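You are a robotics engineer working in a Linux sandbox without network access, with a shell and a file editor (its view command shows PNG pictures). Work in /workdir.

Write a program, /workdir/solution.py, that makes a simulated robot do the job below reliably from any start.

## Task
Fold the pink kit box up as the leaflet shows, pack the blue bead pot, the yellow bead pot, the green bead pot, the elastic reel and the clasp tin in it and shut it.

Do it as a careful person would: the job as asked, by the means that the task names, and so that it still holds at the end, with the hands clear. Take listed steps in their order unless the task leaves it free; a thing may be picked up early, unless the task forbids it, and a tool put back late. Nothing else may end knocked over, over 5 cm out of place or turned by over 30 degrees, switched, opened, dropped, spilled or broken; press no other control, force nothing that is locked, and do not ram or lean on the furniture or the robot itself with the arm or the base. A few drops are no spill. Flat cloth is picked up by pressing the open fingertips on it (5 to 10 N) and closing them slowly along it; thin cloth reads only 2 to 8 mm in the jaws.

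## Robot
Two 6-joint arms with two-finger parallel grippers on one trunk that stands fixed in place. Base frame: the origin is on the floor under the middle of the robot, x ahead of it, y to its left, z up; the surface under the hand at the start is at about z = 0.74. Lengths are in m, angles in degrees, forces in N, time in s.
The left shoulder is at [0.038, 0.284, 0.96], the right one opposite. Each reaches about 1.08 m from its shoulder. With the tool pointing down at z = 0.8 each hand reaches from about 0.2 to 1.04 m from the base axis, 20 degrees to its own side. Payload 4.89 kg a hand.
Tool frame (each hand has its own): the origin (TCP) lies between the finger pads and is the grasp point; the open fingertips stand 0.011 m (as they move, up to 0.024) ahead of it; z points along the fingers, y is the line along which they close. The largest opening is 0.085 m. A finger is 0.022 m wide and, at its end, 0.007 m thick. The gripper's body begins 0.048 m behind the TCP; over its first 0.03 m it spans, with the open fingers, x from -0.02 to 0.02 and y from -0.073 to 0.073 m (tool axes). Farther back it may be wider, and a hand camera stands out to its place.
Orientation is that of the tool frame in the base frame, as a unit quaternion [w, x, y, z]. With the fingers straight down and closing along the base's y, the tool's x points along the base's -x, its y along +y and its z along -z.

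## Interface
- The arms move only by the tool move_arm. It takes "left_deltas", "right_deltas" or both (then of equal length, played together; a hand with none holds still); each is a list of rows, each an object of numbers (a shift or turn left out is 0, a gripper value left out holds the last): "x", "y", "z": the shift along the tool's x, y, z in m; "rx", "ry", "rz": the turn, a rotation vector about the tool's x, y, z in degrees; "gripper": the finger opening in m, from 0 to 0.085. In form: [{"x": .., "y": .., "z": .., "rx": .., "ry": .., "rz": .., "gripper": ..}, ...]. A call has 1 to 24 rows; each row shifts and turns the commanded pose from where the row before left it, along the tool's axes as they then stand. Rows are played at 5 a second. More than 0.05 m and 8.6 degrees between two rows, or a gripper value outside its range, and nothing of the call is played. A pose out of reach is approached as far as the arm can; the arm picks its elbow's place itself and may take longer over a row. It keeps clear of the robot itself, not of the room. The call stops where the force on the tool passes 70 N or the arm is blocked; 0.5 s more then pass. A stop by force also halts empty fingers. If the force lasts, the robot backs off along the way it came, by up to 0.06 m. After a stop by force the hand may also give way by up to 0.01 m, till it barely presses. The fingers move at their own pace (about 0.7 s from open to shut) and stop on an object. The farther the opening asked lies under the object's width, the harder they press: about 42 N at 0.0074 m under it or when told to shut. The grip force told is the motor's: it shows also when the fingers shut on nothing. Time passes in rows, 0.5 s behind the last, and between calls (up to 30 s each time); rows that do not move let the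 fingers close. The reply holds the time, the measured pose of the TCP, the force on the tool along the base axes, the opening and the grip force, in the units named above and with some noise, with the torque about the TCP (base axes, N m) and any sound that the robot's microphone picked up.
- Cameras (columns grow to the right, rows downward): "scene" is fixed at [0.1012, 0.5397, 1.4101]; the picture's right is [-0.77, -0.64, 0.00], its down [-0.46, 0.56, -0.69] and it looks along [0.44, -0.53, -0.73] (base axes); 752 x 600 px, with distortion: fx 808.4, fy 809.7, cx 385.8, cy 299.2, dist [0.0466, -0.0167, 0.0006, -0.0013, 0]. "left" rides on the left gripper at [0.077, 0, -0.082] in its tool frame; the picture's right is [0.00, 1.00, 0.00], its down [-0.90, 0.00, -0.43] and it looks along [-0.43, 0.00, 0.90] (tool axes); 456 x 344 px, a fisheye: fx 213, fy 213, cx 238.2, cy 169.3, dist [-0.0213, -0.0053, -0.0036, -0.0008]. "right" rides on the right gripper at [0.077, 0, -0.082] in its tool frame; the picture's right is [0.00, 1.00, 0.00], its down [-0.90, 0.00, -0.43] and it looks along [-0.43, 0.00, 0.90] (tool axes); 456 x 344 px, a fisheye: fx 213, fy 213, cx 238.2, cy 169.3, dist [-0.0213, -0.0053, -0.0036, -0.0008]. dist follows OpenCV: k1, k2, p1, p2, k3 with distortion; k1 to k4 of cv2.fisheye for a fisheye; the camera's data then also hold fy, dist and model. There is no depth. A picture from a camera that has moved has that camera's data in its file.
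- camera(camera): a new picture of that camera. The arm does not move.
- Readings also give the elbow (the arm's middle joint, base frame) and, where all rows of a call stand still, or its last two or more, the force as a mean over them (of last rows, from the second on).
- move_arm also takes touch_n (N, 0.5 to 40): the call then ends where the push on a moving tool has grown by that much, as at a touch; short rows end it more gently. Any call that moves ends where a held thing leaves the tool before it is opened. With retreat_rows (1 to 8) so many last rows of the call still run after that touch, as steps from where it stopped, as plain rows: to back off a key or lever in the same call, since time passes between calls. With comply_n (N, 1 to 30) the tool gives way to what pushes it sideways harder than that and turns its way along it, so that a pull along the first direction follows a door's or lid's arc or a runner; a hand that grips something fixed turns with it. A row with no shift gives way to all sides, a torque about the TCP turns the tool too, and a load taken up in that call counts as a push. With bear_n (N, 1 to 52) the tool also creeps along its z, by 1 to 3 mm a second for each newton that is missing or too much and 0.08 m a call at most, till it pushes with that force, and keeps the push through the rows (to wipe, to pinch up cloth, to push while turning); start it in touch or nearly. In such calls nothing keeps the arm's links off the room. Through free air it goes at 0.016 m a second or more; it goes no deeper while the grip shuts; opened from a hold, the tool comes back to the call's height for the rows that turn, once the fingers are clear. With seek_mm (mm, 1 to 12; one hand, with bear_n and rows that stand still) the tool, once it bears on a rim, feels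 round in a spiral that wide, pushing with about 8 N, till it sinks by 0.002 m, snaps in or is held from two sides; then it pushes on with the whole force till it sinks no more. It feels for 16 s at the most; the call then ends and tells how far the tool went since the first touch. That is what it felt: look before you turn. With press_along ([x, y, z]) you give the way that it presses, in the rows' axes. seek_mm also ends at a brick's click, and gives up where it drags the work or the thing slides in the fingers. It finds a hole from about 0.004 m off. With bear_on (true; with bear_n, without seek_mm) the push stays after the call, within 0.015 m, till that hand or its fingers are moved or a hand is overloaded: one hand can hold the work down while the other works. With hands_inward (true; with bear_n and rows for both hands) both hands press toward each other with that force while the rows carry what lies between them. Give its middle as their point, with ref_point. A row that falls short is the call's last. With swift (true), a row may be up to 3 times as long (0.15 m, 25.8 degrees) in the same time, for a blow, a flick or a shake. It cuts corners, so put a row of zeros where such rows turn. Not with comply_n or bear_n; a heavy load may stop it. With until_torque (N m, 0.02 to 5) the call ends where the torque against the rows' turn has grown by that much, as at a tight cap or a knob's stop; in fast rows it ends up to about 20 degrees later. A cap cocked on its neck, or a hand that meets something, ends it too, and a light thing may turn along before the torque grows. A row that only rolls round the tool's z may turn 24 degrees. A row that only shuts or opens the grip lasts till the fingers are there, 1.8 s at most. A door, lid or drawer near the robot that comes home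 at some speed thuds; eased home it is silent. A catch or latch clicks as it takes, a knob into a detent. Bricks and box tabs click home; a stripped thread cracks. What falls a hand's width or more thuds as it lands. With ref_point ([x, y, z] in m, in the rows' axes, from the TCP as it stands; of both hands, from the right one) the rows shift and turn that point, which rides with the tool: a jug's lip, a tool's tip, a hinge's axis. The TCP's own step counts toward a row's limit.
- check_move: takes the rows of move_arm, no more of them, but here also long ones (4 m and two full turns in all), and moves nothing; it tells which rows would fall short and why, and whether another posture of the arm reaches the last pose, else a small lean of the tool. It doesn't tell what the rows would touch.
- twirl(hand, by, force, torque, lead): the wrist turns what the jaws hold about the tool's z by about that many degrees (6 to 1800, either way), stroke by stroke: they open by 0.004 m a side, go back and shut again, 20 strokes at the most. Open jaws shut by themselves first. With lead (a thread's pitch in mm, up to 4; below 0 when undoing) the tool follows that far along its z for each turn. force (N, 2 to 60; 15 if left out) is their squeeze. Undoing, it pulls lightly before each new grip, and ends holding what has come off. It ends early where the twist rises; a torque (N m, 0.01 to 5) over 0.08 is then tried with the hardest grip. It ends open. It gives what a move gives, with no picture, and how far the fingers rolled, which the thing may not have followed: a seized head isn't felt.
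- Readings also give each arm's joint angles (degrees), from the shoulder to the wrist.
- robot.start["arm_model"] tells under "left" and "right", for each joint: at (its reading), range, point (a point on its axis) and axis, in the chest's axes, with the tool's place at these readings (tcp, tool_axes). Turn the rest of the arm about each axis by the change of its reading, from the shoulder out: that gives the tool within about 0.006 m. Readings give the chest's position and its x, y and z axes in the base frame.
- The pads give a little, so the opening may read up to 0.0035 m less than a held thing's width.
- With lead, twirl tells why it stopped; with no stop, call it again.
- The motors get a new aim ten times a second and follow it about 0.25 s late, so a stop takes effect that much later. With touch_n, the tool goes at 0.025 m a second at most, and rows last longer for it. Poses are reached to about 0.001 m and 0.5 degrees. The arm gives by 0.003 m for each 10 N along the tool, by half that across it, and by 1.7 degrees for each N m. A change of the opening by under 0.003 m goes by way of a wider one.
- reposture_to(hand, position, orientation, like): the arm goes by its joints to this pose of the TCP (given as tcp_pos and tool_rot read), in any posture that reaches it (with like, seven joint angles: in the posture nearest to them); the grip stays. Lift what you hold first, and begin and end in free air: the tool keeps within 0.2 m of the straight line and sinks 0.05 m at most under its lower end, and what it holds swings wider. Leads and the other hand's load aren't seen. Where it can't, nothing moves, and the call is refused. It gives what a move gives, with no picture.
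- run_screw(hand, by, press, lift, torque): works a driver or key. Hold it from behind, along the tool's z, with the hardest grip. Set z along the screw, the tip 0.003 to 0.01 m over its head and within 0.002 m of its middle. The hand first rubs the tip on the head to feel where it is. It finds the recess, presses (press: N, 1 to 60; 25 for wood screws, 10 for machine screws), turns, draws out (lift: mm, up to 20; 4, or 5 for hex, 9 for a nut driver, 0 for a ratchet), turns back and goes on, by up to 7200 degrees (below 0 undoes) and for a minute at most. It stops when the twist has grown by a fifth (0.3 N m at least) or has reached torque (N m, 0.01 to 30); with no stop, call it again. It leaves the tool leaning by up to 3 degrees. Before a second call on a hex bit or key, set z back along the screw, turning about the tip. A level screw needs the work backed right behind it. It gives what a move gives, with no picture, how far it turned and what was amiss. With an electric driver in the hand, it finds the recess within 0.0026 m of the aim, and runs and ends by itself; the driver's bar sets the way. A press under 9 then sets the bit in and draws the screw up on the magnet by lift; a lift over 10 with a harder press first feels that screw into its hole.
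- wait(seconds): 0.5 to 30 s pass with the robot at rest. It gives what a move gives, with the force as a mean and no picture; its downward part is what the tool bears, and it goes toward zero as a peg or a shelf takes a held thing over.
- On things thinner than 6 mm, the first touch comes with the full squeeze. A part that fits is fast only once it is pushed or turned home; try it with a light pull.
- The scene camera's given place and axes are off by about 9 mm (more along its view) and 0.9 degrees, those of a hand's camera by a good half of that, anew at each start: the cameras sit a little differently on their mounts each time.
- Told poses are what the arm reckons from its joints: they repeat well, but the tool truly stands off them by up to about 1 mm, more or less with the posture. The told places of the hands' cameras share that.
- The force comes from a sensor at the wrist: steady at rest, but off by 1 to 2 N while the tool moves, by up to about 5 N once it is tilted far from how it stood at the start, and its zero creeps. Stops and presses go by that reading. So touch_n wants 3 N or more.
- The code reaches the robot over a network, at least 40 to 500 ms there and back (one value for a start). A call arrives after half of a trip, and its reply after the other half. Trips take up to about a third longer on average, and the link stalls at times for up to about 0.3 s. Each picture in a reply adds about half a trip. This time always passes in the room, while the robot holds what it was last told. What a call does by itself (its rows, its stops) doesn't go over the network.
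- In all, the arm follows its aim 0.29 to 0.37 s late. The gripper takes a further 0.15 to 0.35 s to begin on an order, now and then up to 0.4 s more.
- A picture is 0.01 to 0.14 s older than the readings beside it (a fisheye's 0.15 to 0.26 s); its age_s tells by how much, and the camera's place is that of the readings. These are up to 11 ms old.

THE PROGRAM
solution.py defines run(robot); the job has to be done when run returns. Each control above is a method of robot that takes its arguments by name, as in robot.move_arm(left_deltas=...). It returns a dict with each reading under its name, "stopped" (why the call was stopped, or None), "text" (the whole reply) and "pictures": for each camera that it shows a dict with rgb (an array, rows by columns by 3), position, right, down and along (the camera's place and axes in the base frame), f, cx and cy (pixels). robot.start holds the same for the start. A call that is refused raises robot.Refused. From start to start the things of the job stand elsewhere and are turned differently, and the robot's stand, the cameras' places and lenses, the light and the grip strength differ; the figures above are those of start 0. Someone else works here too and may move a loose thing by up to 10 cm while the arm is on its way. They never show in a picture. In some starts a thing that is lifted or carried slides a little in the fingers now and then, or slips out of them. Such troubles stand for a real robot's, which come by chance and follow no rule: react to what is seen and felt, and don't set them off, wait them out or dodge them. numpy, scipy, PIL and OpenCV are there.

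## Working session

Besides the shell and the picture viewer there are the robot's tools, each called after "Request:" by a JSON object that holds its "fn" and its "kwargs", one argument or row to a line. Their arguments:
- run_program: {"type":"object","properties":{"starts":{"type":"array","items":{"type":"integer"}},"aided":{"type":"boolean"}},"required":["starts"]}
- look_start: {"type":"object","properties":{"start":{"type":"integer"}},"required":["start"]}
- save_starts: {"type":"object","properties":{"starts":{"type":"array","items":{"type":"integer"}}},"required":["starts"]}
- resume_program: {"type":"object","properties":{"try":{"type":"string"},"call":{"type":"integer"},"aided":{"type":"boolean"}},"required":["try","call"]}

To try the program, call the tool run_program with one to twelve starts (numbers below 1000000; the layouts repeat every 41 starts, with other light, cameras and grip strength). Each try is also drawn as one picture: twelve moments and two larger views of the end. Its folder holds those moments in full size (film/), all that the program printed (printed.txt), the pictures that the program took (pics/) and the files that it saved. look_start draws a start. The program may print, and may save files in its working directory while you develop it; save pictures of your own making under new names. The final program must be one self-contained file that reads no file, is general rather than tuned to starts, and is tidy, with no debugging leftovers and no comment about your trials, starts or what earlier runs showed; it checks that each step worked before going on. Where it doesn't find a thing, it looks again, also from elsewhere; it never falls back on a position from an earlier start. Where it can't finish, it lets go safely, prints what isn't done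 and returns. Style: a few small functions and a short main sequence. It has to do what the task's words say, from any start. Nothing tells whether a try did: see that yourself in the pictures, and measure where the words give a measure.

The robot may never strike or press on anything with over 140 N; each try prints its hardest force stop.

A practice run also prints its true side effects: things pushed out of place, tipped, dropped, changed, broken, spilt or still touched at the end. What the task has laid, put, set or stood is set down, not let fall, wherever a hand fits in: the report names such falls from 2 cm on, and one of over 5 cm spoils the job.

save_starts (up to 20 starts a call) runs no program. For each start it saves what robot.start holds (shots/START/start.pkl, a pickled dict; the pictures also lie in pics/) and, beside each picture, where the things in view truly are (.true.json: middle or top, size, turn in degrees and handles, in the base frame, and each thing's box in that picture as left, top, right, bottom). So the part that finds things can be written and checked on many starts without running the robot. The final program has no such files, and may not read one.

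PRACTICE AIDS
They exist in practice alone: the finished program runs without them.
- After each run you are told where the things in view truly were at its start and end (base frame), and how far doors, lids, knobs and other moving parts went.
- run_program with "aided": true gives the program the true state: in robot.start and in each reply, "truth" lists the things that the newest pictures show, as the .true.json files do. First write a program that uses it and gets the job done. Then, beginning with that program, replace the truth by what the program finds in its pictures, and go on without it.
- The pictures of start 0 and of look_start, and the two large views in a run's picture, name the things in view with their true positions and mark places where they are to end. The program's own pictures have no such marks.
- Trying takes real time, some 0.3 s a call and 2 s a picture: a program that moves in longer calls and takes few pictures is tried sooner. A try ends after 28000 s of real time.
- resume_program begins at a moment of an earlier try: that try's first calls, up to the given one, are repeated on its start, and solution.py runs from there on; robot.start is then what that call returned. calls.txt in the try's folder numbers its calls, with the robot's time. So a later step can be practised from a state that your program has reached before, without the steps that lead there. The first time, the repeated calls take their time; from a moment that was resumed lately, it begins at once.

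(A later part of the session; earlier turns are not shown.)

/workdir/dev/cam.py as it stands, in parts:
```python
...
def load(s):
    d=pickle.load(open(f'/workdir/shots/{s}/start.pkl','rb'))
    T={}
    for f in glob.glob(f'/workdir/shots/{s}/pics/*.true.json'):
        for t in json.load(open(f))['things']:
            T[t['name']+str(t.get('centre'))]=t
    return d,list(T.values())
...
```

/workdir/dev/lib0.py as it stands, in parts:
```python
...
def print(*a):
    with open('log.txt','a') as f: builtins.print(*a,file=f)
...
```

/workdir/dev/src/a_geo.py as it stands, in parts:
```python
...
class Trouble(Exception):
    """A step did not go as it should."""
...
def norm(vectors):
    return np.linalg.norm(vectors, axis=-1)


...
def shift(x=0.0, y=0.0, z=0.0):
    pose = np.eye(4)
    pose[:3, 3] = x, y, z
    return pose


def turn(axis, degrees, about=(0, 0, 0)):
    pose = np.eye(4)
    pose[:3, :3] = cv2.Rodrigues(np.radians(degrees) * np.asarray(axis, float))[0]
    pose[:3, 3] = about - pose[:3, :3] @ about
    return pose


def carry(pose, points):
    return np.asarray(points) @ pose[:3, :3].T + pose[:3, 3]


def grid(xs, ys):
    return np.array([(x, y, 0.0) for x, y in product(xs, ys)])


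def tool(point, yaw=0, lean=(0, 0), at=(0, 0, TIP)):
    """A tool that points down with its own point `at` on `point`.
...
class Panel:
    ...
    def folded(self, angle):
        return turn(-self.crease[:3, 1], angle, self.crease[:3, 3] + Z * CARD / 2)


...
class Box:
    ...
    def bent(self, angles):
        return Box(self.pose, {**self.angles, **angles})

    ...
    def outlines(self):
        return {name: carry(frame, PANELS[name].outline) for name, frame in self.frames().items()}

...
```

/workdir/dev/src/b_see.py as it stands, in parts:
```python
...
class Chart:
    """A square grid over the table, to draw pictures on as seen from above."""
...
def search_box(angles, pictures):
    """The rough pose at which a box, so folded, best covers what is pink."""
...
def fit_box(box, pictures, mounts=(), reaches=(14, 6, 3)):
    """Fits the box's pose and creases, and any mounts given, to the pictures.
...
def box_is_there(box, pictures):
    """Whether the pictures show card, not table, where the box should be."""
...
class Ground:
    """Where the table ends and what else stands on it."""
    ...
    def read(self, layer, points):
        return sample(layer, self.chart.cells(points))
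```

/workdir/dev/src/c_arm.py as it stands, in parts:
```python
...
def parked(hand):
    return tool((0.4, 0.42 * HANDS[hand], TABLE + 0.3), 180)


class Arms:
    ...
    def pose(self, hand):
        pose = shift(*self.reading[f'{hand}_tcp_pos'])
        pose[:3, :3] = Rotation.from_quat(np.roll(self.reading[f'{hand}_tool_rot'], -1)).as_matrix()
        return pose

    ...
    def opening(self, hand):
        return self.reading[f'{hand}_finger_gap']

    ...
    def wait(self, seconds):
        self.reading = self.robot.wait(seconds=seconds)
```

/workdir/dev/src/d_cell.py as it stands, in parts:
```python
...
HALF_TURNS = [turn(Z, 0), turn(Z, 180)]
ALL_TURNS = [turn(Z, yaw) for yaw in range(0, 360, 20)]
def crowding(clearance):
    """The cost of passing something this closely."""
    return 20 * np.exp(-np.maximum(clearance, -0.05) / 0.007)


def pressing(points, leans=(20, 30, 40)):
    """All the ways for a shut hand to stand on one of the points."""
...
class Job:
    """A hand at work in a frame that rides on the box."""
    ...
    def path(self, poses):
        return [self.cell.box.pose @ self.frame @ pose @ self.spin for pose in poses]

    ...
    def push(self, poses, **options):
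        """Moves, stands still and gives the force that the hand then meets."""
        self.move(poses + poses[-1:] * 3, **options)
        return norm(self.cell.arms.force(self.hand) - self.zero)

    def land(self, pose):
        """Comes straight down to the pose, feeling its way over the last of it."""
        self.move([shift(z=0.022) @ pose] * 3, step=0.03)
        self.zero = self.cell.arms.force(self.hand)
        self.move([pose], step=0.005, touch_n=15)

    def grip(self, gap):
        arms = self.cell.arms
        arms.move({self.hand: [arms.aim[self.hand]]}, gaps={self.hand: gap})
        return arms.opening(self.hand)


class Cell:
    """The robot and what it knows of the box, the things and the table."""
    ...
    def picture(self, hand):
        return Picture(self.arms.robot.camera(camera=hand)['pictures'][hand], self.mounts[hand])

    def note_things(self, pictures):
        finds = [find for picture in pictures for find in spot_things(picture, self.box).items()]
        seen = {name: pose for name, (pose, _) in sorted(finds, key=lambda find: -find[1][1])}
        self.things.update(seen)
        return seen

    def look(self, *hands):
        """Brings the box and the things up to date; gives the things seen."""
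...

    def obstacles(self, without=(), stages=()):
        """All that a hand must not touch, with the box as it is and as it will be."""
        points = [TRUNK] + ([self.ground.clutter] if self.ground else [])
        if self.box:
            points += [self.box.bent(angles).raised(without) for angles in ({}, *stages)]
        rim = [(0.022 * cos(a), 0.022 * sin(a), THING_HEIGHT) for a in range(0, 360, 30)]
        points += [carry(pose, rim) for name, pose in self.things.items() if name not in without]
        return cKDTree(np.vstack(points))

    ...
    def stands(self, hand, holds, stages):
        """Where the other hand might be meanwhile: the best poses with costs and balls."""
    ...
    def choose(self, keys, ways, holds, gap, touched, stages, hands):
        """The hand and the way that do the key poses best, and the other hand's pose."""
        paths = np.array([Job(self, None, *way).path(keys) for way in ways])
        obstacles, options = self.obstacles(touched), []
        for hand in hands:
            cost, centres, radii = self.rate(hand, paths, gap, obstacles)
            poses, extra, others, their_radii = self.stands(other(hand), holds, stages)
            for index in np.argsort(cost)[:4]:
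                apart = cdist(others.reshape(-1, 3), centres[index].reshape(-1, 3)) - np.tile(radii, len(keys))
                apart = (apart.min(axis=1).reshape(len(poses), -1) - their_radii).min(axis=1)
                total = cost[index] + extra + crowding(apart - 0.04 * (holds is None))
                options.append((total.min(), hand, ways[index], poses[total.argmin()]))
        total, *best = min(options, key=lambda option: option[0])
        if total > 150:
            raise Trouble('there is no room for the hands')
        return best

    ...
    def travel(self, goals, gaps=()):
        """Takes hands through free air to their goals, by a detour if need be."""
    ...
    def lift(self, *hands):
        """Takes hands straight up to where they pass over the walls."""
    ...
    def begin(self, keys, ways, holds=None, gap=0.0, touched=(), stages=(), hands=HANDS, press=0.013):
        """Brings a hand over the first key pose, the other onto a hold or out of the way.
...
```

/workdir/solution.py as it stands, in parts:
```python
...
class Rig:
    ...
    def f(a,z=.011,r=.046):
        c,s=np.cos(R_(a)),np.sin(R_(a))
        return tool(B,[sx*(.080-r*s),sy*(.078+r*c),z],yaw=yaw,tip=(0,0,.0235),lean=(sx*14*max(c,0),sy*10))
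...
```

View /workdir/dev/m.png

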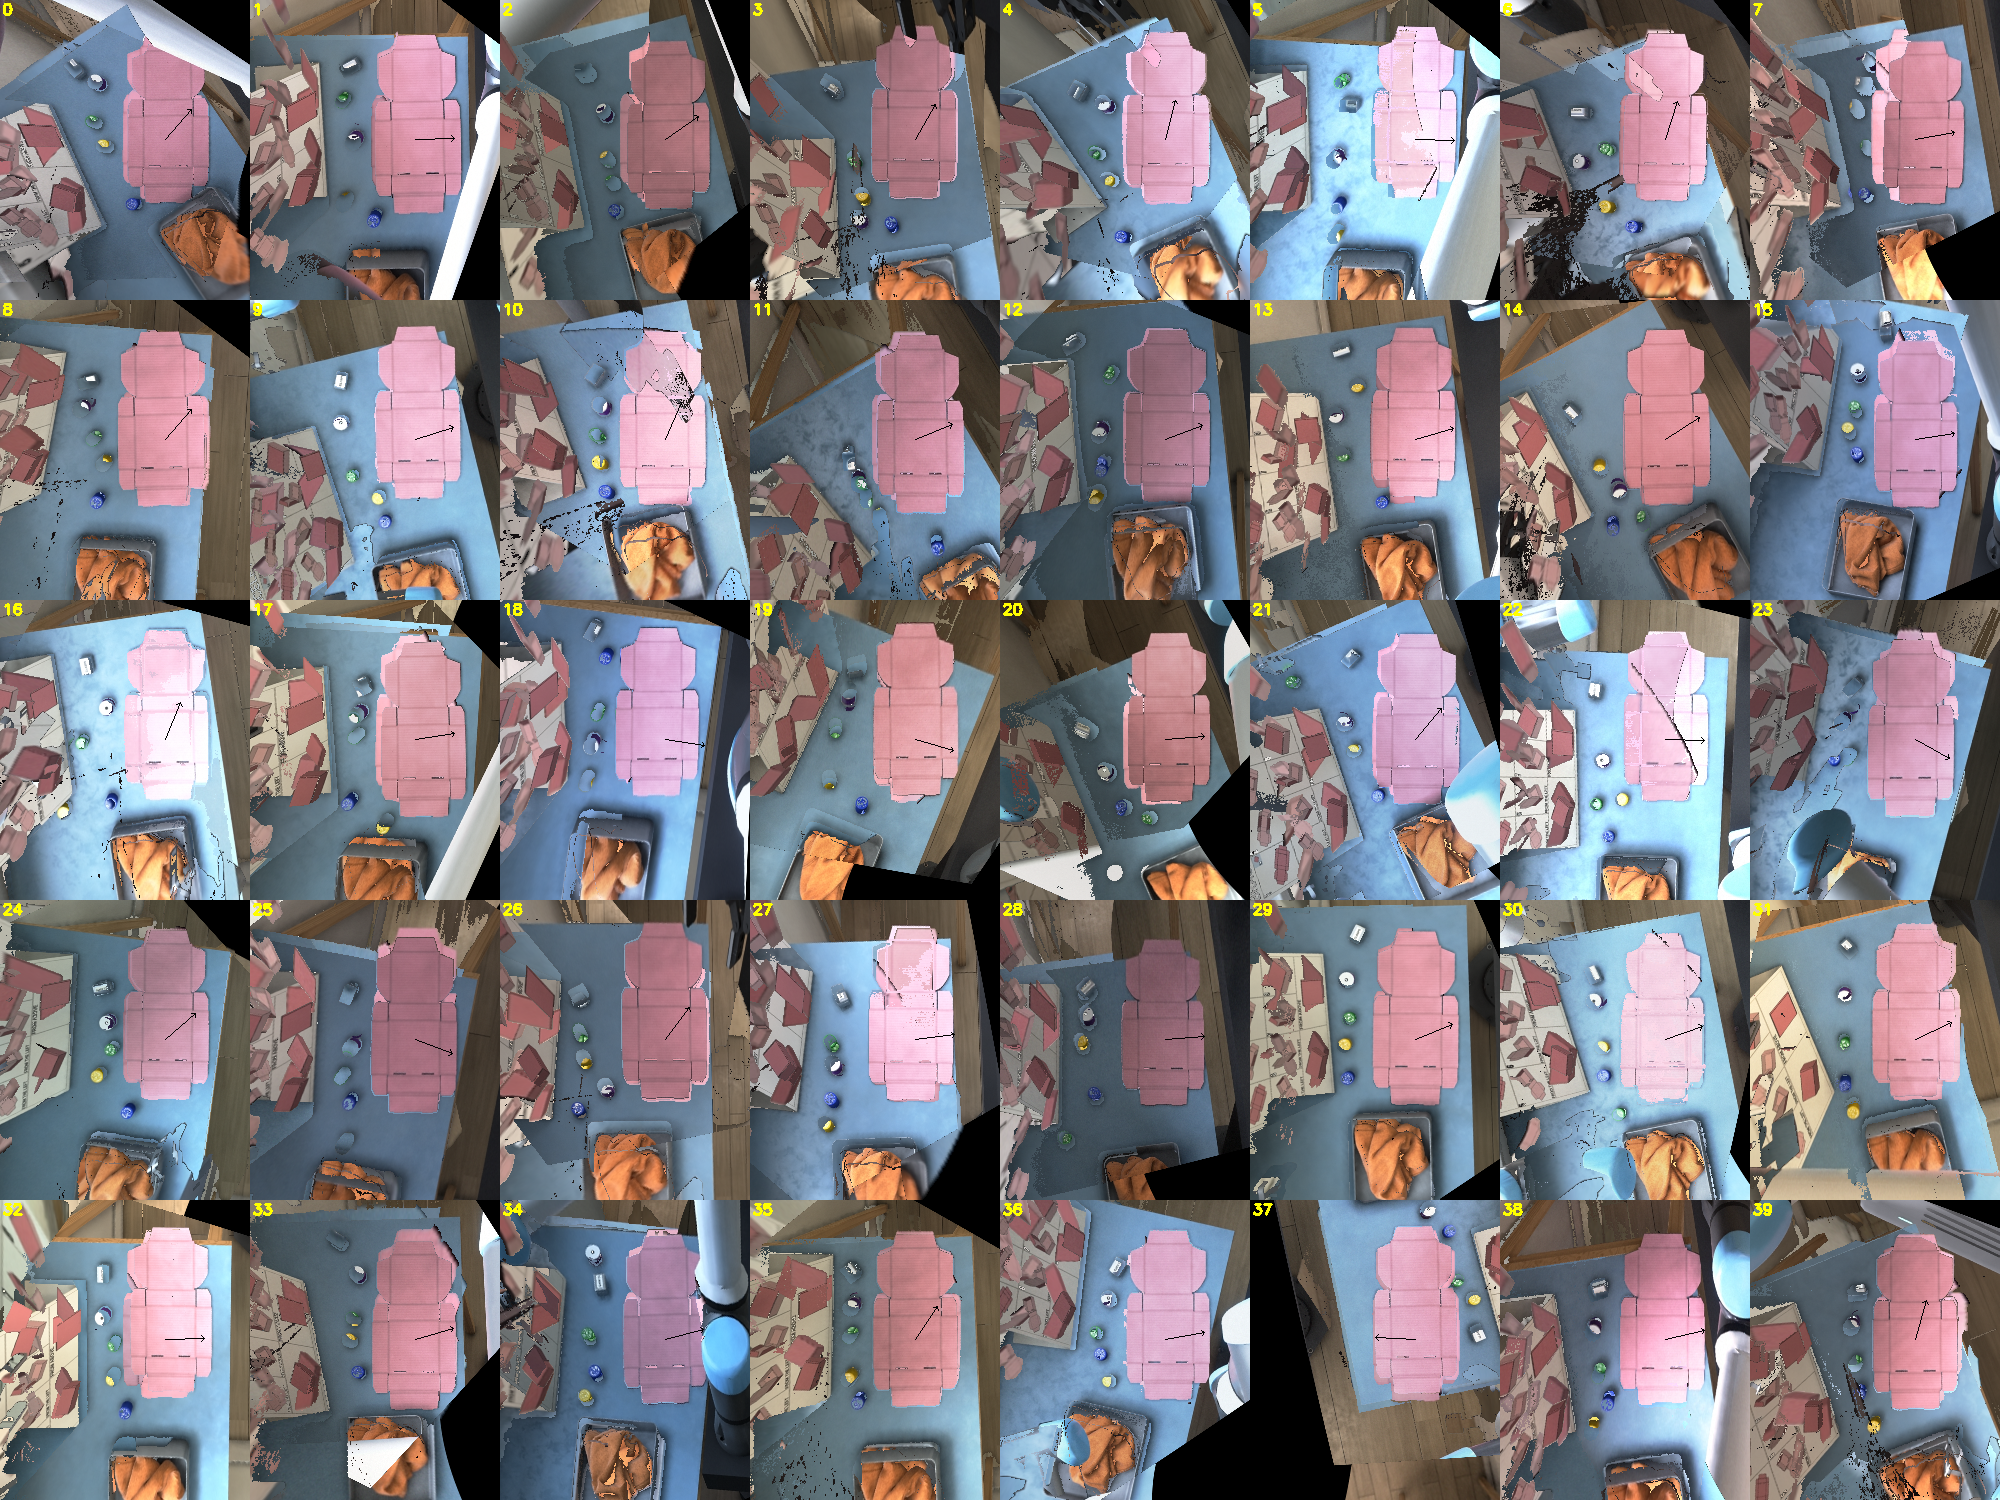

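```bash
cd /workdir; cat > dev/src/e_steps.py <<'EOF'
# ---------------------------------------------------------------- getting ready

def look_round(cell, places, yaws):
    """Pictures from both hands, each over one of two places."""
    places, pictures = sorted(places, key=lambda place: -place[1]), []
    for yaw in yaws:
        cell.travel({hand: tool(place, yaw) for hand, place in zip(HANDS, places)}, dict.fromkeys(HANDS, 0))
        pictures += [cell.picture(hand) for hand in HANDS]
    return pictures


def find_box(cell, mounts=()):
    """Searches the table for the box from high up; gives the pictures that show it."""
    angles = cell.box.angles if cell.box else {}
    pictures = [cell.picture(hand) for hand in HANDS]
    rough = search_box(angles, pictures)
    for ahead in (0.5, 0.35, 0.65):
        middle = carry(rough.pose, (-0.05, 0.03, 0.3)) if rough else np.array([ahead, 0, TABLE + 0.3])
        middle[:2] = middle[:2].clip((0.35, -0.15), (0.7, 0.15))
        pictures = look_round(cell, (middle + 0.2 * Y, middle - 0.2 * Y), (110, 250, 180))
        rough = search_box(angles, pictures)
        if rough:
            box, support = fit_box(rough, pictures, mounts)
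            if sum(support.values()) > 50 and box_is_there(box, pictures):
                cell.box = box
                return pictures
    raise Trouble('the box is not to be seen')


def survey(cell):
    """Finds the blank, calibrates the hand cameras on it and maps the table."""
    mounts = list(cell.mounts.values())
    pictures = find_box(cell, mounts)
    pictures += look_round(cell, carry(cell.box.pose, [(0, -0.1, 0.13), (0, 0.2, 0.13)]), (180,))
    cell.box, cell.support = fit_box(cell.box, pictures, mounts)
    cell.ground = Ground(cell.box, pictures)
    cell.note_things(pictures)


def best_move(cell, borne, free):
    """The shift of the box that best puts `borne` on the table and `free` in the clear."""
    box, ground = cell.box, cell.ground
    moves = grid(*[np.arange(-20, 21) / 100] * 2)

    def room(points, share=1.0):
        places = points + share * moves[:, None]
        gaps = [norm((places - pose[:3, 3])[..., :2]) - 0.025 for pose in cell.things.values()]
        return np.min([ground.read(ground.room, places), places[..., 0] - 0.13, *gaps], axis=(0, 2))

    outline = np.vstack(list(box.outlines().values()))[::3]
    swept = np.min([room(outline, share) for share in (0.25, 0.5, 0.75, 1)], axis=0)
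    inland = ground.read(ground.inland, carry(box.pose, borne) + moves[:, None]).min(axis=1)
    cost = crowding(inland) + crowding(room(carry(box.pose, free))) + crowding(swept + 0.005)
    return moves[(cost + 20 * norm(moves) + 2 * moves.any(axis=1)).argmin()]


def make_room(cell, borne, free):
    """Slides the box under a fingertip to where the next folds can be made."""
    move = best_move(cell, borne, free)
    if not move.any():
        return
    start = tool((0, 0.03, CARD - 0.0035))
    end = shift(*move @ cell.box.pose[:3, :3]) @ start
    job = cell.begin([start, end], [(shift(), spin) for spin in ALL_TURNS])
    cell.look(job.hand)
    job.land(shift(z=0.006) @ start)
    job.move([start] * 3 + [end] * 3, step=0.008)
    cell.box.pose = shift(*move) @ cell.box.pose
    cell.lift(job.hand)
    cell.look(job.hand)


# ---------------------------------------------------------------- folding

IN_PLACE = [(shift(), spin) for spin in HALF_TURNS]
FRONT = ('front wall', 'wall top', 'inner wall')
COVER = ('back wall', 'lid', 'flap', 'left wing', 'right wing')
ON_FRONT_WALL = np.array([tool((0, -0.0828, 0.053), yaw, (0, -lean))
                          for yaw in range(-135, -44, 15) for lean in (10, 18)])


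def finger(x, z, lean=0):
    """A shut hand in a crease's frame, with the near edge of its tip at x and z."""
    return tool((x, 0, z), 0, (lean, 0), at=(-0.011, 0, TIP))


def at_crease(name, offsets=(0,)):
    return [(PANELS[name].crease @ shift(y=y), spin) for y in offsets for spin in HALF_TURNS]


def confirm(cell, angles, slack=15):
    """Looks whether the creases rest at these angles."""
    cell.box = cell.box.bent(angles)
    cell.look(*HANDS)
    for name, angle in angles.items():
        if abs(cell.box.angles[name] - angle) > slack:
            raise Trouble(f'the {name} rests at {cell.box.angles[name]:.0f} degrees')


def pry_up(job, reach):
    """Lifts a flat panel by its edge: once to loosen it, then till it stands."""
    outside = finger(reach + 0.011, 0.003)
    loosen = [finger(reach * cos(a) - 0.01, reach * sin(a) - 0.0007) for a in range(0, 37, 3)]
    stand = [finger((reach - 0.007) * cos(a), reach * (sin(a) - 0.23)) for a in range(15, 61, 5)]
    job.land(outside)
    for _ in range(3):
        job.move([finger(reach + 0.004, -0.0007)] + loosen, step=0.003)
        job.move([finger(reach + 0.009, 0.4 * reach), outside, outside], step=0.008)
        if job.push([finger(reach + 0.002, 0.001)] + stand + [finger(-0.008, 0.72 * reach)], step=0.005) > 1.8:
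            return
        job.move([finger(reach + 0.011, 0.8 * reach), outside, outside], step=0.008)
    raise Trouble('the card does not come up')


def fold_up(cell, name, overbend, rest):
    """Bends a side, a wing or the flap so far over that it springs back to `rest`."""
    crease, reach = PANELS[name].crease, PANELS[name].reach
    bend = [finger(0.73 * reach * cos(a) - 0.002, 0.73 * reach * sin(a)) for a in np.linspace(60, overbend, 9)]
    job = cell.begin([finger(reach + 0.011, 0), bend[3], bend[-1]], at_crease(name, (0, -0.02, 0.02)),
                     cell.holds(carry(crease, grid([-0.11], (-0.03, 0, 0.03)))),
                     touched=[name], stages=[{name: 90}, {name: overbend}])
    pry_up(job, reach)
    job.move(bend[4:])
    cell.arms.wait(15)
    job.move(bend[::-1] + [finger(0.8 * reach, 0.7 * reach)], step=0.01)
    cell.lift(job.hand)
    cell.lift(cell.holder)
    confirm(cell, {name: rest})


def fold_ear(cell, side, end):
    """Sweeps an ear round into the box, then nudges its side upright again."""
    name, sx, sy = f'{side} {end} ear', SIDES[side], 1 if end == 'back' else -1

    def orbit(angle, radius=0.046, z=0.011):
        place = sx * (0.08 - radius * sin(angle)), sy * (0.078 + radius * cos(angle)), z
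        return tool(place, 90, (sx * 14 * max(cos(angle), 0), sy * 10))

    def nudge(x, z=0.035):
        return tool((sx * x, sy * 0.055, z), 90, (0, sy * 10))

    start, sweep = orbit(-38, 0.054), [orbit(a) for a in np.linspace(-20, 149, 16)]
    job = cell.begin([start, orbit(45), orbit(90), sweep[-1], nudge(0.087)], IN_PLACE,
                     cell.holds([(0, -sy * 0.035, 0)]), touched=[name, f'{side} side'])
    job.land(start)
    job.move(sweep)
    job.move(sweep[:5:-1] + [orbit(45, z=0.075)])
    job.move([nudge(0.112, 0.075)] * 2 + [nudge(0.112)] * 2 + [nudge(0.1)] + [nudge(0.087)] * 6
             + [nudge(0.095), nudge(0.11), nudge(0.11, HOVER)], step=0.03)
    confirm(cell, {name: 88, f'{side} side': 88})


def lift_front(cell):
    """Lifts the whole front strip by its edge and creases it at the floor."""
    def arc(angles, radius=0.1005):
        return [finger(radius * cos(a), (radius + 0.004 * cos(a) - 0.005 * sin(a)) * sin(a) - 0.0007 * (a == 0))
                for a in angles]

    outside = finger(0.1155, 0.003)
    job = cell.begin([outside, *arc((45, 90))], at_crease('front wall'), cell.holds([(0, 0.04, 0)]), touched=FRONT)
    job.land(outside)
    for radius in (0.1005, 0.1005, 0.099, 0.098, 0.097):
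        job.move([finger(0.1095, -0.0007), *arc((0, 1, 2, 3), radius)], step=0.003)
        if job.push(arc(range(4, 41, 2), radius)) > 1.3:
            break
        job.move([finger(0.1155, 0.05), outside, outside], step=0.008)
    else:
        raise Trouble('the front strip does not come up')
    job.move(arc(range(45, 91, 5)))
    job.move([finger(0.0585, 0.09), finger(0.1085, 0.07), finger(0.1085, 0.12)], step=0.02)
    confirm(cell, {'front wall': 38, 'wall top': 3, 'inner wall': 3}, slack=20)


def roll_front(cell):
    """Rolls the inner wall over the front ears and clicks its tabs into the floor."""
    gap, ahead = 0.045, 0.0212

    def jaws(y, z, lean=0, at=0.0):
        return tool((0, y, z), 0, (0, lean), at=(0, -at, ahead))

    back = gap / 2 + 0.0065
    wall = [jaws(-0.083 - 0.09 * cos(a), 0.09 * sin(a), -10, back) for a in np.linspace(35, 90, 8)]
    over = [jaws(-0.079 + 0.044 * sin(a), 0.053 + 0.04 * cos(a), -10 * cos(a), back) for a in range(0, 91, 10)]
    seat = [jaws(y, z, 3, gap / 2) for y, z in ((-.054, .005), (-.062, .005), (-.083, .012), (-.083, .012),
                                                (-.083, .012), (-.083, .004))]
    start, astride = jaws(-0.185, 0.05, -10, back), jaws(-0.078, 0.018)
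    job = cell.begin([start, wall[-1], over[-1], seat[0]], IN_PLACE, cell.holds([(0, 0.045, 0)]), gap,
                     touched=[*FRONT, 'left front ear', 'right front ear'])
    job.land(start)
    job.move(wall)
    job.move(over)
    job.move([jaws(-0.066, 0.04), astride], step=0.004)
    for _ in range(3):
        job.move(seat, step=0.003)
        job.move([astride], step=0.006)
        thickness = job.grip(0)
        job.grip(gap)
        if thickness < 0.0125:
            cell.lift(job.hand)
            cell.box = cell.box.bent(dict.fromkeys(FRONT, 90))
            return
    raise Trouble('the tabs are not in their slots')


def crease_back_wall(cell):
    """Lifts the cover by its flap, so that a finger fits under it afterwards."""
    def pinch(angle, z=0.018):
        pull = 0.002 * min(angle / 10, 1)
        return PANELS['back wall'].folded(angle) @ tool((0, 0.2846 + 0.17 * z + pull, z), 0, (0, 10))

    job = cell.begin([pinch(0), pinch(43)], IN_PLACE, ON_FRONT_WALL, 0.03, touched=COVER, press=0.007)
    job.land(pinch(0))
    if not 0.0007 < job.grip(0) < 0.008:
        raise Trouble('the fingers missed the flap')
    job.move([pinch(a) for a in (3, 6, 10, 15, 20, 25, 30, 35, 40, 43)])
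    job.move([pinch(a) for a in range(40, 14, -5)])
    job.grip(0.04)
    job.move([pinch(15, 0.07), shift(z=0.03) @ pinch(15, 0.07)])
    confirm(cell, {'back wall': 18, 'lid': 1, 'flap': 80}, slack=10)


def hook(angle):
    """A finger under the far end of the lid, with the cover raised by this angle."""
    return finger(0.18 * cos(angle), 0.18 * sin(angle), np.interp(angle, (30, 80), (35, 10)))


def swing_cover_up(cell, then=()):
    """Hooks a finger under the lid and stands the back wall upright."""
    swing = [hook(a) for a in np.linspace(max(cell.box.angles['back wall'] - 20, 5.5), 90, 20)]
    start = shift(0.05) @ swing[0]
    job = cell.begin([start, swing[10], swing[-1], *then], at_crease('back wall'), ON_FRONT_WALL,
                     touched=COVER, press=0.007)
    job.land(start)
    job.move(swing[:1], step=0.008)
    job.move(swing)
    return job


def raise_back_wall(cell):
    job = swing_cover_up(cell)
    cell.arms.wait(10)
    job.move([hook(a) for a in range(85, 29, -5)] + [shift(0.05) @ hook(30)])
    confirm(cell, {'back wall': 48}, slack=20)


def shut(cell):
    """Lowers the lid, tucks its flap behind the front wall and presses it home."""
    def on_lid(angle):
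        return finger(0.002 * sin(angle) - 0.11 * cos(angle), 0.051 + 0.11 * sin(angle) + 0.002 * cos(angle),
                      np.clip(angle, 0, 15))

    job = swing_cover_up(cell, [on_lid(45), on_lid(13)])
    job.move([on_lid(a) for a in (85, 75, 65, 55, 48, 42)], step=0.012)
    stand = shift(z=0.007 + 0.003) @ np.linalg.inv(cell.box.pose) @ cell.arms.aim[cell.holder]
    tucker, cell.holder = Job(cell, cell.holder, shift(), stand), None
    tucker.move([shift(z=0.004)] * 2 + [shift(y=-0.025)], step=0.01)
    job.move([on_lid(a) for a in (36, 31, 25, 21)], step=0.007)
    tucker.move([shift(y=0.004)], step=0.004)
    if job.push([on_lid(12)], step=0.004) > 9:
        raise Trouble('the flap or a wing has caught on a wall')
    tucker.move([shift(y=-0.025), shift(0, -0.07, 0.06)], step=0.03)
    job.move([on_lid(-2)], step=0.003)
    cell.arms.wait(20)
    job.move([shift(z=0.025) @ on_lid(-2)], step=0.003)
    cell.lift(job.hand)
    confirm(cell, dict.fromkeys(COVER, 90), slack=8)


# ---------------------------------------------------------------- packing

def grasp(width, z=0.002):
    """The hand on a thing that stands at the origin."""
    return tool((0, 0, z), at=(0, 0, np.interp(width, (0.02, 0.04, 0.06), (0.0237, 0.0219, 0.0185))))


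def find_thing(cell, name):
    """Looks from one place after another until the thing is seen."""
    for x, yaw in product((-0.13, 0.0), (180, 120, 240)):
        if name in cell.things:
            return
        places = carry(cell.box.pose, [(x, -0.18, 0.3), (x, 0.2, 0.3)])
        cell.note_things(look_round(cell, places, [yaw]))
    if name not in cell.things:
        raise Trouble(f'the {name} is not to be seen')


def pick(cell, name):
    """Picks the thing up after a close look at it; gives the hand that has it."""
    width = THINGS[name][0]
    spins = HALF_TURNS if name == 'clasp tin' else ALL_TURNS
    for _ in range(4):
        find_thing(cell, name)
        planned = cell.things.pop(name)
        frame = np.linalg.inv(cell.box.pose) @ planned
        job = cell.begin([grasp(width)], [(frame, spin) for spin in spins], gap=width + 0.022)
        seen = cell.look(job.hand).get(name)
        if seen is not None and norm((seen - planned)[:3, 3]) < 0.012:
            break
    else:
        raise Trouble(f'the {name} is not where it seemed to be')
    twist = np.degrees(np.arctan(planned[:3, 1] @ seen[:3, 0] / (planned[:3, 0] @ seen[:3, 0] + 1e-9)))
    job.frame = np.linalg.inv(cell.box.pose) @ shift(*(seen - planned)[:3, 3]) @ planned
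    job.frame = job.frame @ turn(Z, twist * (name == 'clasp tin'))
    job.land(grasp(width))
    if abs(job.grip(width - 0.012) - width + 0.001) > 0.005:
        raise Trouble(f'the fingers missed the {name}')
    del cell.things[name]
    return job.hand


def pack(cell, name):
    """Sets the thing down in its place in the box."""
    width, slot = THINGS[name]
    hand = pick(cell, name)
    frame = shift(*slot, CARD) @ turn(Z, 90 * (abs(slot[1]) > abs(slot[0])))
    job = cell.begin([grasp(width)], [(frame, spin) for spin in HALF_TURNS], gap=cell.arms.gap[hand], hands=[hand])
    cell.look(hand)
    if cell.arms.opening(hand) < width - 0.007:
        raise Trouble(f'the {name} has slipped out')
    job.move([grasp(width, 0.025)] * 3, step=0.03)
    cell.arms.move({hand: job.path([grasp(width, 0)])}, step=0.003, touch_n=4)
    job.grip(width + 0.008)
    cell.lift(hand)
    seen = cell.look(hand).get(name)
    if seen is None or abs(np.linalg.inv(cell.box.pose) @ seen)[:2, 3].max() > 0.058:
        raise Trouble(f'the {name} is not in the box')


# ---------------------------------------------------------------- the job

def steps():
    """The job in order, as (what it achieves, function, arguments)."""
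    floor, lid = grid((-0.05, 0.05), (-0.05, 0.06)), grid((-0.045, 0.045), (-0.07, 0.215))
    yield 'room for the walls', make_room, (floor, [(-.16, 0, 0), (.16, 0, 0), *grid((-.02, .02), (-.21, -.24))])
    for side in SIDES:
        yield f'{side} side up', fold_up, (f'{side} side', 152, 88)
    for end, side in product(('back', 'front'), SIDES):
        yield f'{side} {end} ear in', fold_ear, (side, end)
    yield 'front wall up', lift_front, ()
    yield 'inner wall rolled over', roll_front, ()
    yield 'room for the lid', make_room, (lid, [(-.15, .22, 0), (.15, .22, 0), (0, .36, 0), (0, -.12, 0)])
    for side in SIDES:
        yield f'{side} wing in', fold_up, (f'{side} wing', WING, 82)
    yield 'flap in', fold_up, ('flap', 148, 88)
    yield 'back wall creased', crease_back_wall, ()
    yield 'back wall up', raise_back_wall, ()
    for name in THINGS:
        yield f'{name} packed', pack, (name,)
    yield 'lid shut', shut, ()


def let_go(cell):
    """Opens any hand that grips something and lifts both hands clear."""
    arms = cell.arms
    for hand in HANDS:
        if arms.opening(hand) > arms.gap[hand] + 0.0007:
            arms.move({hand: [arms.aim[hand]]}, gaps={hand: min(arms.opening(hand) + 0.012, 0.085)})
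    cell.lift(*HANDS)


def attempt(cell, goal, step, arguments):
    """Does a step, taking a fresh look and trying again where it goes wrong."""
    for tries in range(3):
        try:
            if tries and cell.ground:
                cell.note_things(find_box(cell))
            step(cell, *arguments)
            return True
        except (Trouble, cell.arms.robot.Refused) as trouble:
            print(f'{goal}: {trouble}')
            let_go(cell)
    return False


def run(robot):
    cell = Cell(robot)
    to_do = [('blank found', survey, ()), *steps()]
    while to_do and attempt(cell, *to_do[0]):
        del to_do[0]
    cell.lift(*HANDS)
    cell.travel({hand: parked(hand) for hand in HANDS})
    print('Not done: ' + ', '.join(goal for goal, _, _ in to_do) if to_do else 'The box is packed and shut.')
EOF
python3 - <<'EOF'
import re
p='/workdir/dev/src/d_cell.py';s=open(p).read()
s=s.replace('''    def obstacles(self, without=(), stages=()):''','''    def holds(self, points):
        """The ways to press on those of the box's points that the table bears."""
        inland = self.ground.read(self.ground.inland, carry(self.box.pose, points)[None])[0]
        return pressing(np.asarray(points)[inland >= min(0.015, inland.max())])

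    def obstacles(self, without=(), stages=()):''')
open(p,'w').write(s)
import pickle
d=pickle.load(open('/workdir/shots/0/start.pkl','rb'))
print(d.keys());print(d['arm_model']['left']);print({k:v for k,v in d['pictures']['left'].items() if k!='rgb'})
EOF
grep -h pinch runs/03[5-6]*/log.txt | cut -c1-150; head -c 1500 runs/039*/calls.txt; cat runs/039*/printed.txt | head -20
```

```text
dict_keys(['stopped', 'text', 'time_s', 'left_tcp_pos', 'left_tool_rot', 'left_wrist_force', 'left_moment', 'left_finger_gap', 'left_grasp_force', 'left_joint angles', 'left_elbow', 'right_tcp_pos', 'right_tool_rot', 'right_wrist_force', 'right_moment', 'right_finger_gap', 'right_grasp_force', 'right_joint angles', 'right_elbow', 'chest position', 'chest axes', 'pictures', 'arm_model'])
{'at': [9.0, 21.82, 0.0, 85.92, 107.73, 89.98, 9.01], 'range': [[-170.0, 170.0], [-95.0, 112.0], [0.0, 0.0], [2.0, 164.0], [-66.0, 273.0], [-170.0, 170.0], [-175.0, 175.0]], 'point': [[0.06, 0.42, 0.0], [0.0384, 0.2837, 0.0], [0.0384, 0.2837, 0.0], [0.215, 0.3884, 0.3945], [0.5837, 0.3299, 0.2751], [0.5638, 0.2045, 0.2751], [0.6626, 0.1888, 0.1751]], 'axis': [[0.0, 0.0, -1.0], [0.1565, 0.9877, 0.0], [0.0, 0.0, 0.0], [0.1565, 0.9877, 0.0], [-0.1565, -0.9877, 0.0], [0.9877, -0.1565, -0.0002], [0.0003, 0.0003, 1.0]], 'slides': [False, False, False, False, False, False, False], 'tcp': [0.6625, 0.1888, 0.033], 'tool_axes': [[-1.0, 0.0, 0.0003], [0.0, 1.0, -0.0003], [-0.0003, -0.0003, -1.0]]}
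{'position': array([0.5851, 0.1886, 1.0736]), 'right': array([ 1.1e-03,  1.0e+00, -6.0e-04]), 'down': array([ 9.032e-01, -7.000e-04,  4.292e-01]), 'along': array([ 4.292e-01, -9.000e-04, -9.032e-01]), 'f': 213.0, 'cx': 238.2, 'cy': 169.3, 'fy': 213.0, 'dist': array([-0.0213, -0.0053, -0.0036, -0.0008]), 'model': 'fisheye', 'age_s': 0.245}
17 pinch 0.0032 l err[1.2 1.2 7.2] F[ 0.1  1.5 21.6] r err[ 0.1 -0.6  0.7] F[-0.3 -2.   0.1] lf=80.1
17 pinch 0.0032 l err[1.9 1.1 7.1] F[-0.7  1.6 21.5] r err[-0.2 -0.4 -0. ] F[-0.3 -2.5  0.3] box=(0.431, 0.097, 0.742, 179.0, 0) lf=80.1
1 3.0 s move_arm
2 5.8 s move_arm
3 7.7 s move_arm
4 10.3 s move_arm
5 10.5 s camera
6 13.0 s move_arm
7 17.4 s move_arm
8 19.8 s move_arm
9 35.4 s wait
10 38.2 s move_arm
11 40.6 s move_arm
12 42.7 s move_arm
13 44.7 s move_arm
14 47.3 s move_arm
15 47.5 s camera
16 49.9 s move_arm
17 54.3 s move_arm
18 56.7 s move_arm
19 72.4 s wait
20 75.2 s move_arm
21 77.4 s move_arm
22 78.7 s move_arm
23 82.1 s move_arm
24 86.1 s move_arm
25 87.9 s move_arm
26 88.0 s camera
27 90.4 s move_arm
28 94.2 s move_arm
29 97.6 s move_arm
30 100.0 s move_arm
31 103.8 s move_arm
32 106.4 s move_arm
33 107.7 s move_arm
34 114.2 s move_arm
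35 118.2 s move_arm
36 122.2 s move_arm
37 123.9 s move_arm
38 124.1 s camera
39 126.6 s move_arm
40 130.4 s move_arm
41 133.9 s move_arm
42 136.2 s move_arm
43 140.0 s move_arm
44 142.6 s move_arm
45 146.2 s move_arm
46 147.8 s move_arm
47 152.1 s move_arm
48 153.7 s move_arm
49 153.9 s camera
50 156.4 s move_arm
51 156.5 s camera
52 158.6 s move_arm
53 163.3 s move_arm
54 166.1 s move_arm
55 168.7 s move_arm
56 170.7 s move_arm
57 170.9 s camera
58 171.1 s camera
59 172.6 s move_arm
60 175.7 s move_arm
61 178.1 s move_arm
62 180.9 s move_arm
63 182.5 s move_arm
64 184.6 s move_arm
65 186.2 s move_arm
66 187.6 s move_arm
67 188.9 s move_arm
68 190.3 s move_arm
69 191.5 s move_arm
70 192.7 s move_arm
71 192.8 s camera
72 194.4 s move_arm
73 196.1 s move_arm
74 197.7 s move_arm
75 199.7 s move_arm
76 201.0 s move_arm
77 201.2 s camera
78 201.4 s camera
79 201.7 s 
```

```bash
cd /workdir; python3 - <<'EOF'
p='/workdir/dev/src/d_cell.py';s=open(p).read()
s=s.replace("return pressing(np.asarray(points)[inland >= min(0.015, inland.max())])","return pressing(np.asarray(points)[inland >= min(0.015, inland.max())] + Z * CARD)")
open(p,'w').write(s)
EOF
cat > dev/dbg.py <<'EOF'


# ======== dev add-on
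import builtins, pickle, time, traceback, base64, zlib
np.set_printoptions(precision=1, suppress=True, linewidth=250)
def log(*a):
    with open('log.txt', 'a') as f: builtins.print(*a, file=f)
def print(*a):
    builtins.print(*a); log('PRINT', *a)
def short(n): return ''.join(w[0] for w in n.split()) if ' ' in n else n
class Spy:
    def __init__(s, r):
        s.r, s.start, s.Refused, s.n, s.t, s.truth, s.items = r, r.start, r.Refused, CALL0, 0, {}, []
        s.note(r.start); s.last = r.start
    def note(s, rep):
        s.t = rep.get('time_s', s.t)
        for t in rep.get('truth', []):
            s.truth[t['name'].replace('pink kit box ', '').replace('lid wing', 'wing').replace('lid flap', 'flap')] = dict(t, n=s.n)
            if t['name'] in ('bead pot', 'elastic reel', 'clasp tin'): s.items.append((s.n, t))
    def __getattr__(s, name):
        def call(**k):
            rep = getattr(s.r, name)(**k); s.n += 1; s.note(rep)
            if name != 'camera':
                s.last = rep
                who = [f.name for f in traceback.extract_stack()[-7:-1] if f.name not in ('move', 'follow', 'attempt', 'run', 'dev_attempt')]
                with open('moves.txt', 'a') as f:
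                    builtins.print(s.n, s.t, '>'.join(who[-3:]), *['%s%d F%s g%.4f' % (h[0], len(k.get(h + '_deltas', [])), np.array(rep[h + '_wrist_force']), rep[h + '_finger_gap']) for h in HANDS], file=f)
                extra = [l for l in rep['text'].split('\n') if l and not l.startswith(('time_s', 'left_', 'right_', 'chest', 'left joints', 'right joints', 'taken', 'stops so far'))]
                if extra: log('  [%d]' % s.n, who[-2:], ' | '.join(extra)[:250])
            return rep
        return call
def compare(cell, tag, seen=()):
    spy = cell.arms.robot; out = '  %d %s sup %d' % (spy.n, tag, sum(cell.support.values()))
    fresh = {k: t for k, t in spy.truth.items() if t['n'] >= spy.n - 1}
    b = fresh.get('pink kit box')
    if b:
        D = np.linalg.inv(shift(*b['centre'][:2], TABLE) @ turn(Z, b['yaw'])) @ cell.box.pose
        out += ' err%s' % np.array([D[0, 3] * 1e3, D[1, 3] * 1e3, np.degrees(np.arctan2(D[1, 0], D[0, 0]))])
    if hasattr(cell, 'was'):
        D = np.linalg.inv(cell.was) @ cell.box.pose
        v = np.array([D[0, 3] * 1e3, D[1, 3] * 1e3, np.degrees(np.arctan2(D[1, 0], D[0, 0]))])
        if abs(v).max() > 1.5: out += ' moved%s' % v
    cell.was = cell.box.pose
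    old = cell.__dict__.setdefault('old', {})
    for n, a in cell.box.angles.items():
        t = fresh.get(n, {}).get('now'); o = old.setdefault(n, [0, 0])
        if abs(a - o[0]) > 3 or (t is not None and abs(t - o[1]) > 2):
            out += ' %s=%.0f/%s' % (short(n), a, '?' if t is None else '%.0f' % t); old[n] = [a, o[1] if t is None else t]
    for n in seen:
        its = [t for k, t in spy.items if k >= spy.n - 10 and t['name'] in n]
        out += ' %s' % n[:3] + (':%.0f' % (1e3 * min(norm(t['centre'][:2] - seen[n][:2, 3]) for t in its)) if its else '')
    log(out)
def dev_look(self, *hands, _look=Cell.look):
    seen = _look(self, *hands); compare(self, 'look', seen if len(hands) == 1 else ()); return seen
Cell.look = dev_look
def dev_choose(self, *a, _c=Cell.choose):
    t0 = time.process_time(); hand, way, stand = _c(self, *a)
    S = np.linalg.inv(self.box.pose) @ stand
    log('  %d choose %s spin %.0f at %s | other tip %s lean %s yaw %.0f | cost %.1f (%.1fs)' % (self.arms.robot.n, hand, np.degrees(np.arctan2(way[1][1, 0], way[1][0, 0])), way[0][:2, 3] * 100, carry(S, Z * TIP) * 100, np.degrees(np.arcsin(-S[:2, 2])).round(), np.degrees(np.arctan2(S[1, 0], S[0, 0])), COST[0], time.process_time() - t0))
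    return hand, way, stand
Cell.choose = dev_choose
COST = [0]
def dev_attempt(cell, goal, step, arguments, _a=attempt):
    spy = cell.arms.robot
    if SKIP[0]:
        if goal != SKIP[0]: return True
        SKIP[0] = None
        st = pickle.loads(zlib.decompress(base64.b64decode(STATE)))
        cell.arms.aim, cell.arms.gap, cell.holder, cell.things = st['aim'], st['gap'], st['holder'], st['things']
        for h in HANDS: cell.mounts[h][:] = st['mounts'][h]
        cell.box = Box(*st['box']); cell.ground = Ground.__new__(Ground); cell.ground.__dict__.update(st['ground'])
        cell.ground.chart = Chart.__new__(Chart); cell.ground.chart.__dict__.update(st['chart'])
    if cell.ground:
        st = dict(aim=cell.arms.aim, gap=cell.arms.gap, holder=cell.holder, things=cell.things, mounts=cell.mounts, box=(cell.box.pose, cell.box.angles), call=spy.n,
                  ground={k: np.float32(v) for k, v in cell.ground.__dict__.items() if k != 'chart'}, chart=cell.ground.chart.__dict__)
        open('state_%s.pk' % goal.replace(' ', '_'), 'wb').write(zlib.compress(pickle.dumps(st)))
    if goal == UNTIL: raise StopIteration
    log('== %s  call %d t %.0f real %.0f' % (goal, spy.n, spy.t, time.time() - T0))
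    ok = _a(cell, goal, step, arguments)
    if goal == 'blank found' and ok: compare(cell, 'survey', cell.things); log('  mounts', *[m * [1e3, 1e3, 1e3, 1, 1, 1] for m in cell.mounts.values()])
    return ok
attempt = dev_attempt
def run(robot, _run=run):
    global T0; T0 = time.time()
    try: _run(Spy(robot))
    except StopIteration: pass
    except Exception: log(traceback.format_exc()[-1500:])
    log('end real %.0f' % (time.time() - T0))
EOF
cat > dev/mk.py <<'EOF'
"""mk.py [until=GOAL] [from=GOAL run=NNN] [final=1] [X=python]"""
import sys,glob,base64,pickle,zlib,os
a=dict(x.split('=',1) for x in sys.argv[1:])
src='\n\n'.join(open(f).read().strip('\n')+'\n' for f in sorted(glob.glob('/workdir/dev/src/*.py')))
if not a.get('final'):
    src=src.replace("        if total > ","        COST[0] = total\n        if total > ")
    state='';call=0
    if 'from' in a:
        R=glob.glob('/workdir/runs/%s_*'%a['run'])[0]
        raw=open('%s/state_%s.pk'%(R,a['from'].replace(' ','_')),'rb').read();state=base64.b64encode(raw).decode()
        call=pickle.loads(zlib.decompress(raw))['call'];print('resume',os.path.basename(R),'call',call)
    src+='\nUNTIL=%r;SKIP=[%r];CALL0=%d;STATE=%r\n'%(a.get('until'),a.get('from'),call,state)+open('/workdir/dev/dbg.py').read()
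    if 'X' in a: src+='\n'+(open(a['X']).read() if os.path.exists(a['X']) else a['X'])+'\n'
open(a.get('out','/workdir/solution.py'),'w').write(src);compile(src,'s','exec')
EOF
sed -i "s/(f'{side} wing', WING, 82)/(f'{side} wing', 138, 82)/" dev/src/e_steps.py
cat > dev/log.sh <<'EOF'
#!/bin/bash
# log.sh N [grep pattern] : logs of the last N runs
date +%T
for R in $(ls -d /workdir/runs/* | tail -${1:-1}); do echo "#### $(basename $R) $(tail -1 $R/calls.txt)"; grep -E "${2:-.}" $R/log.txt | cut -c1-${3:-220}; done
EOF
python3 dev/mk.py "until=room for the walls"
```

```text
(no output)
```

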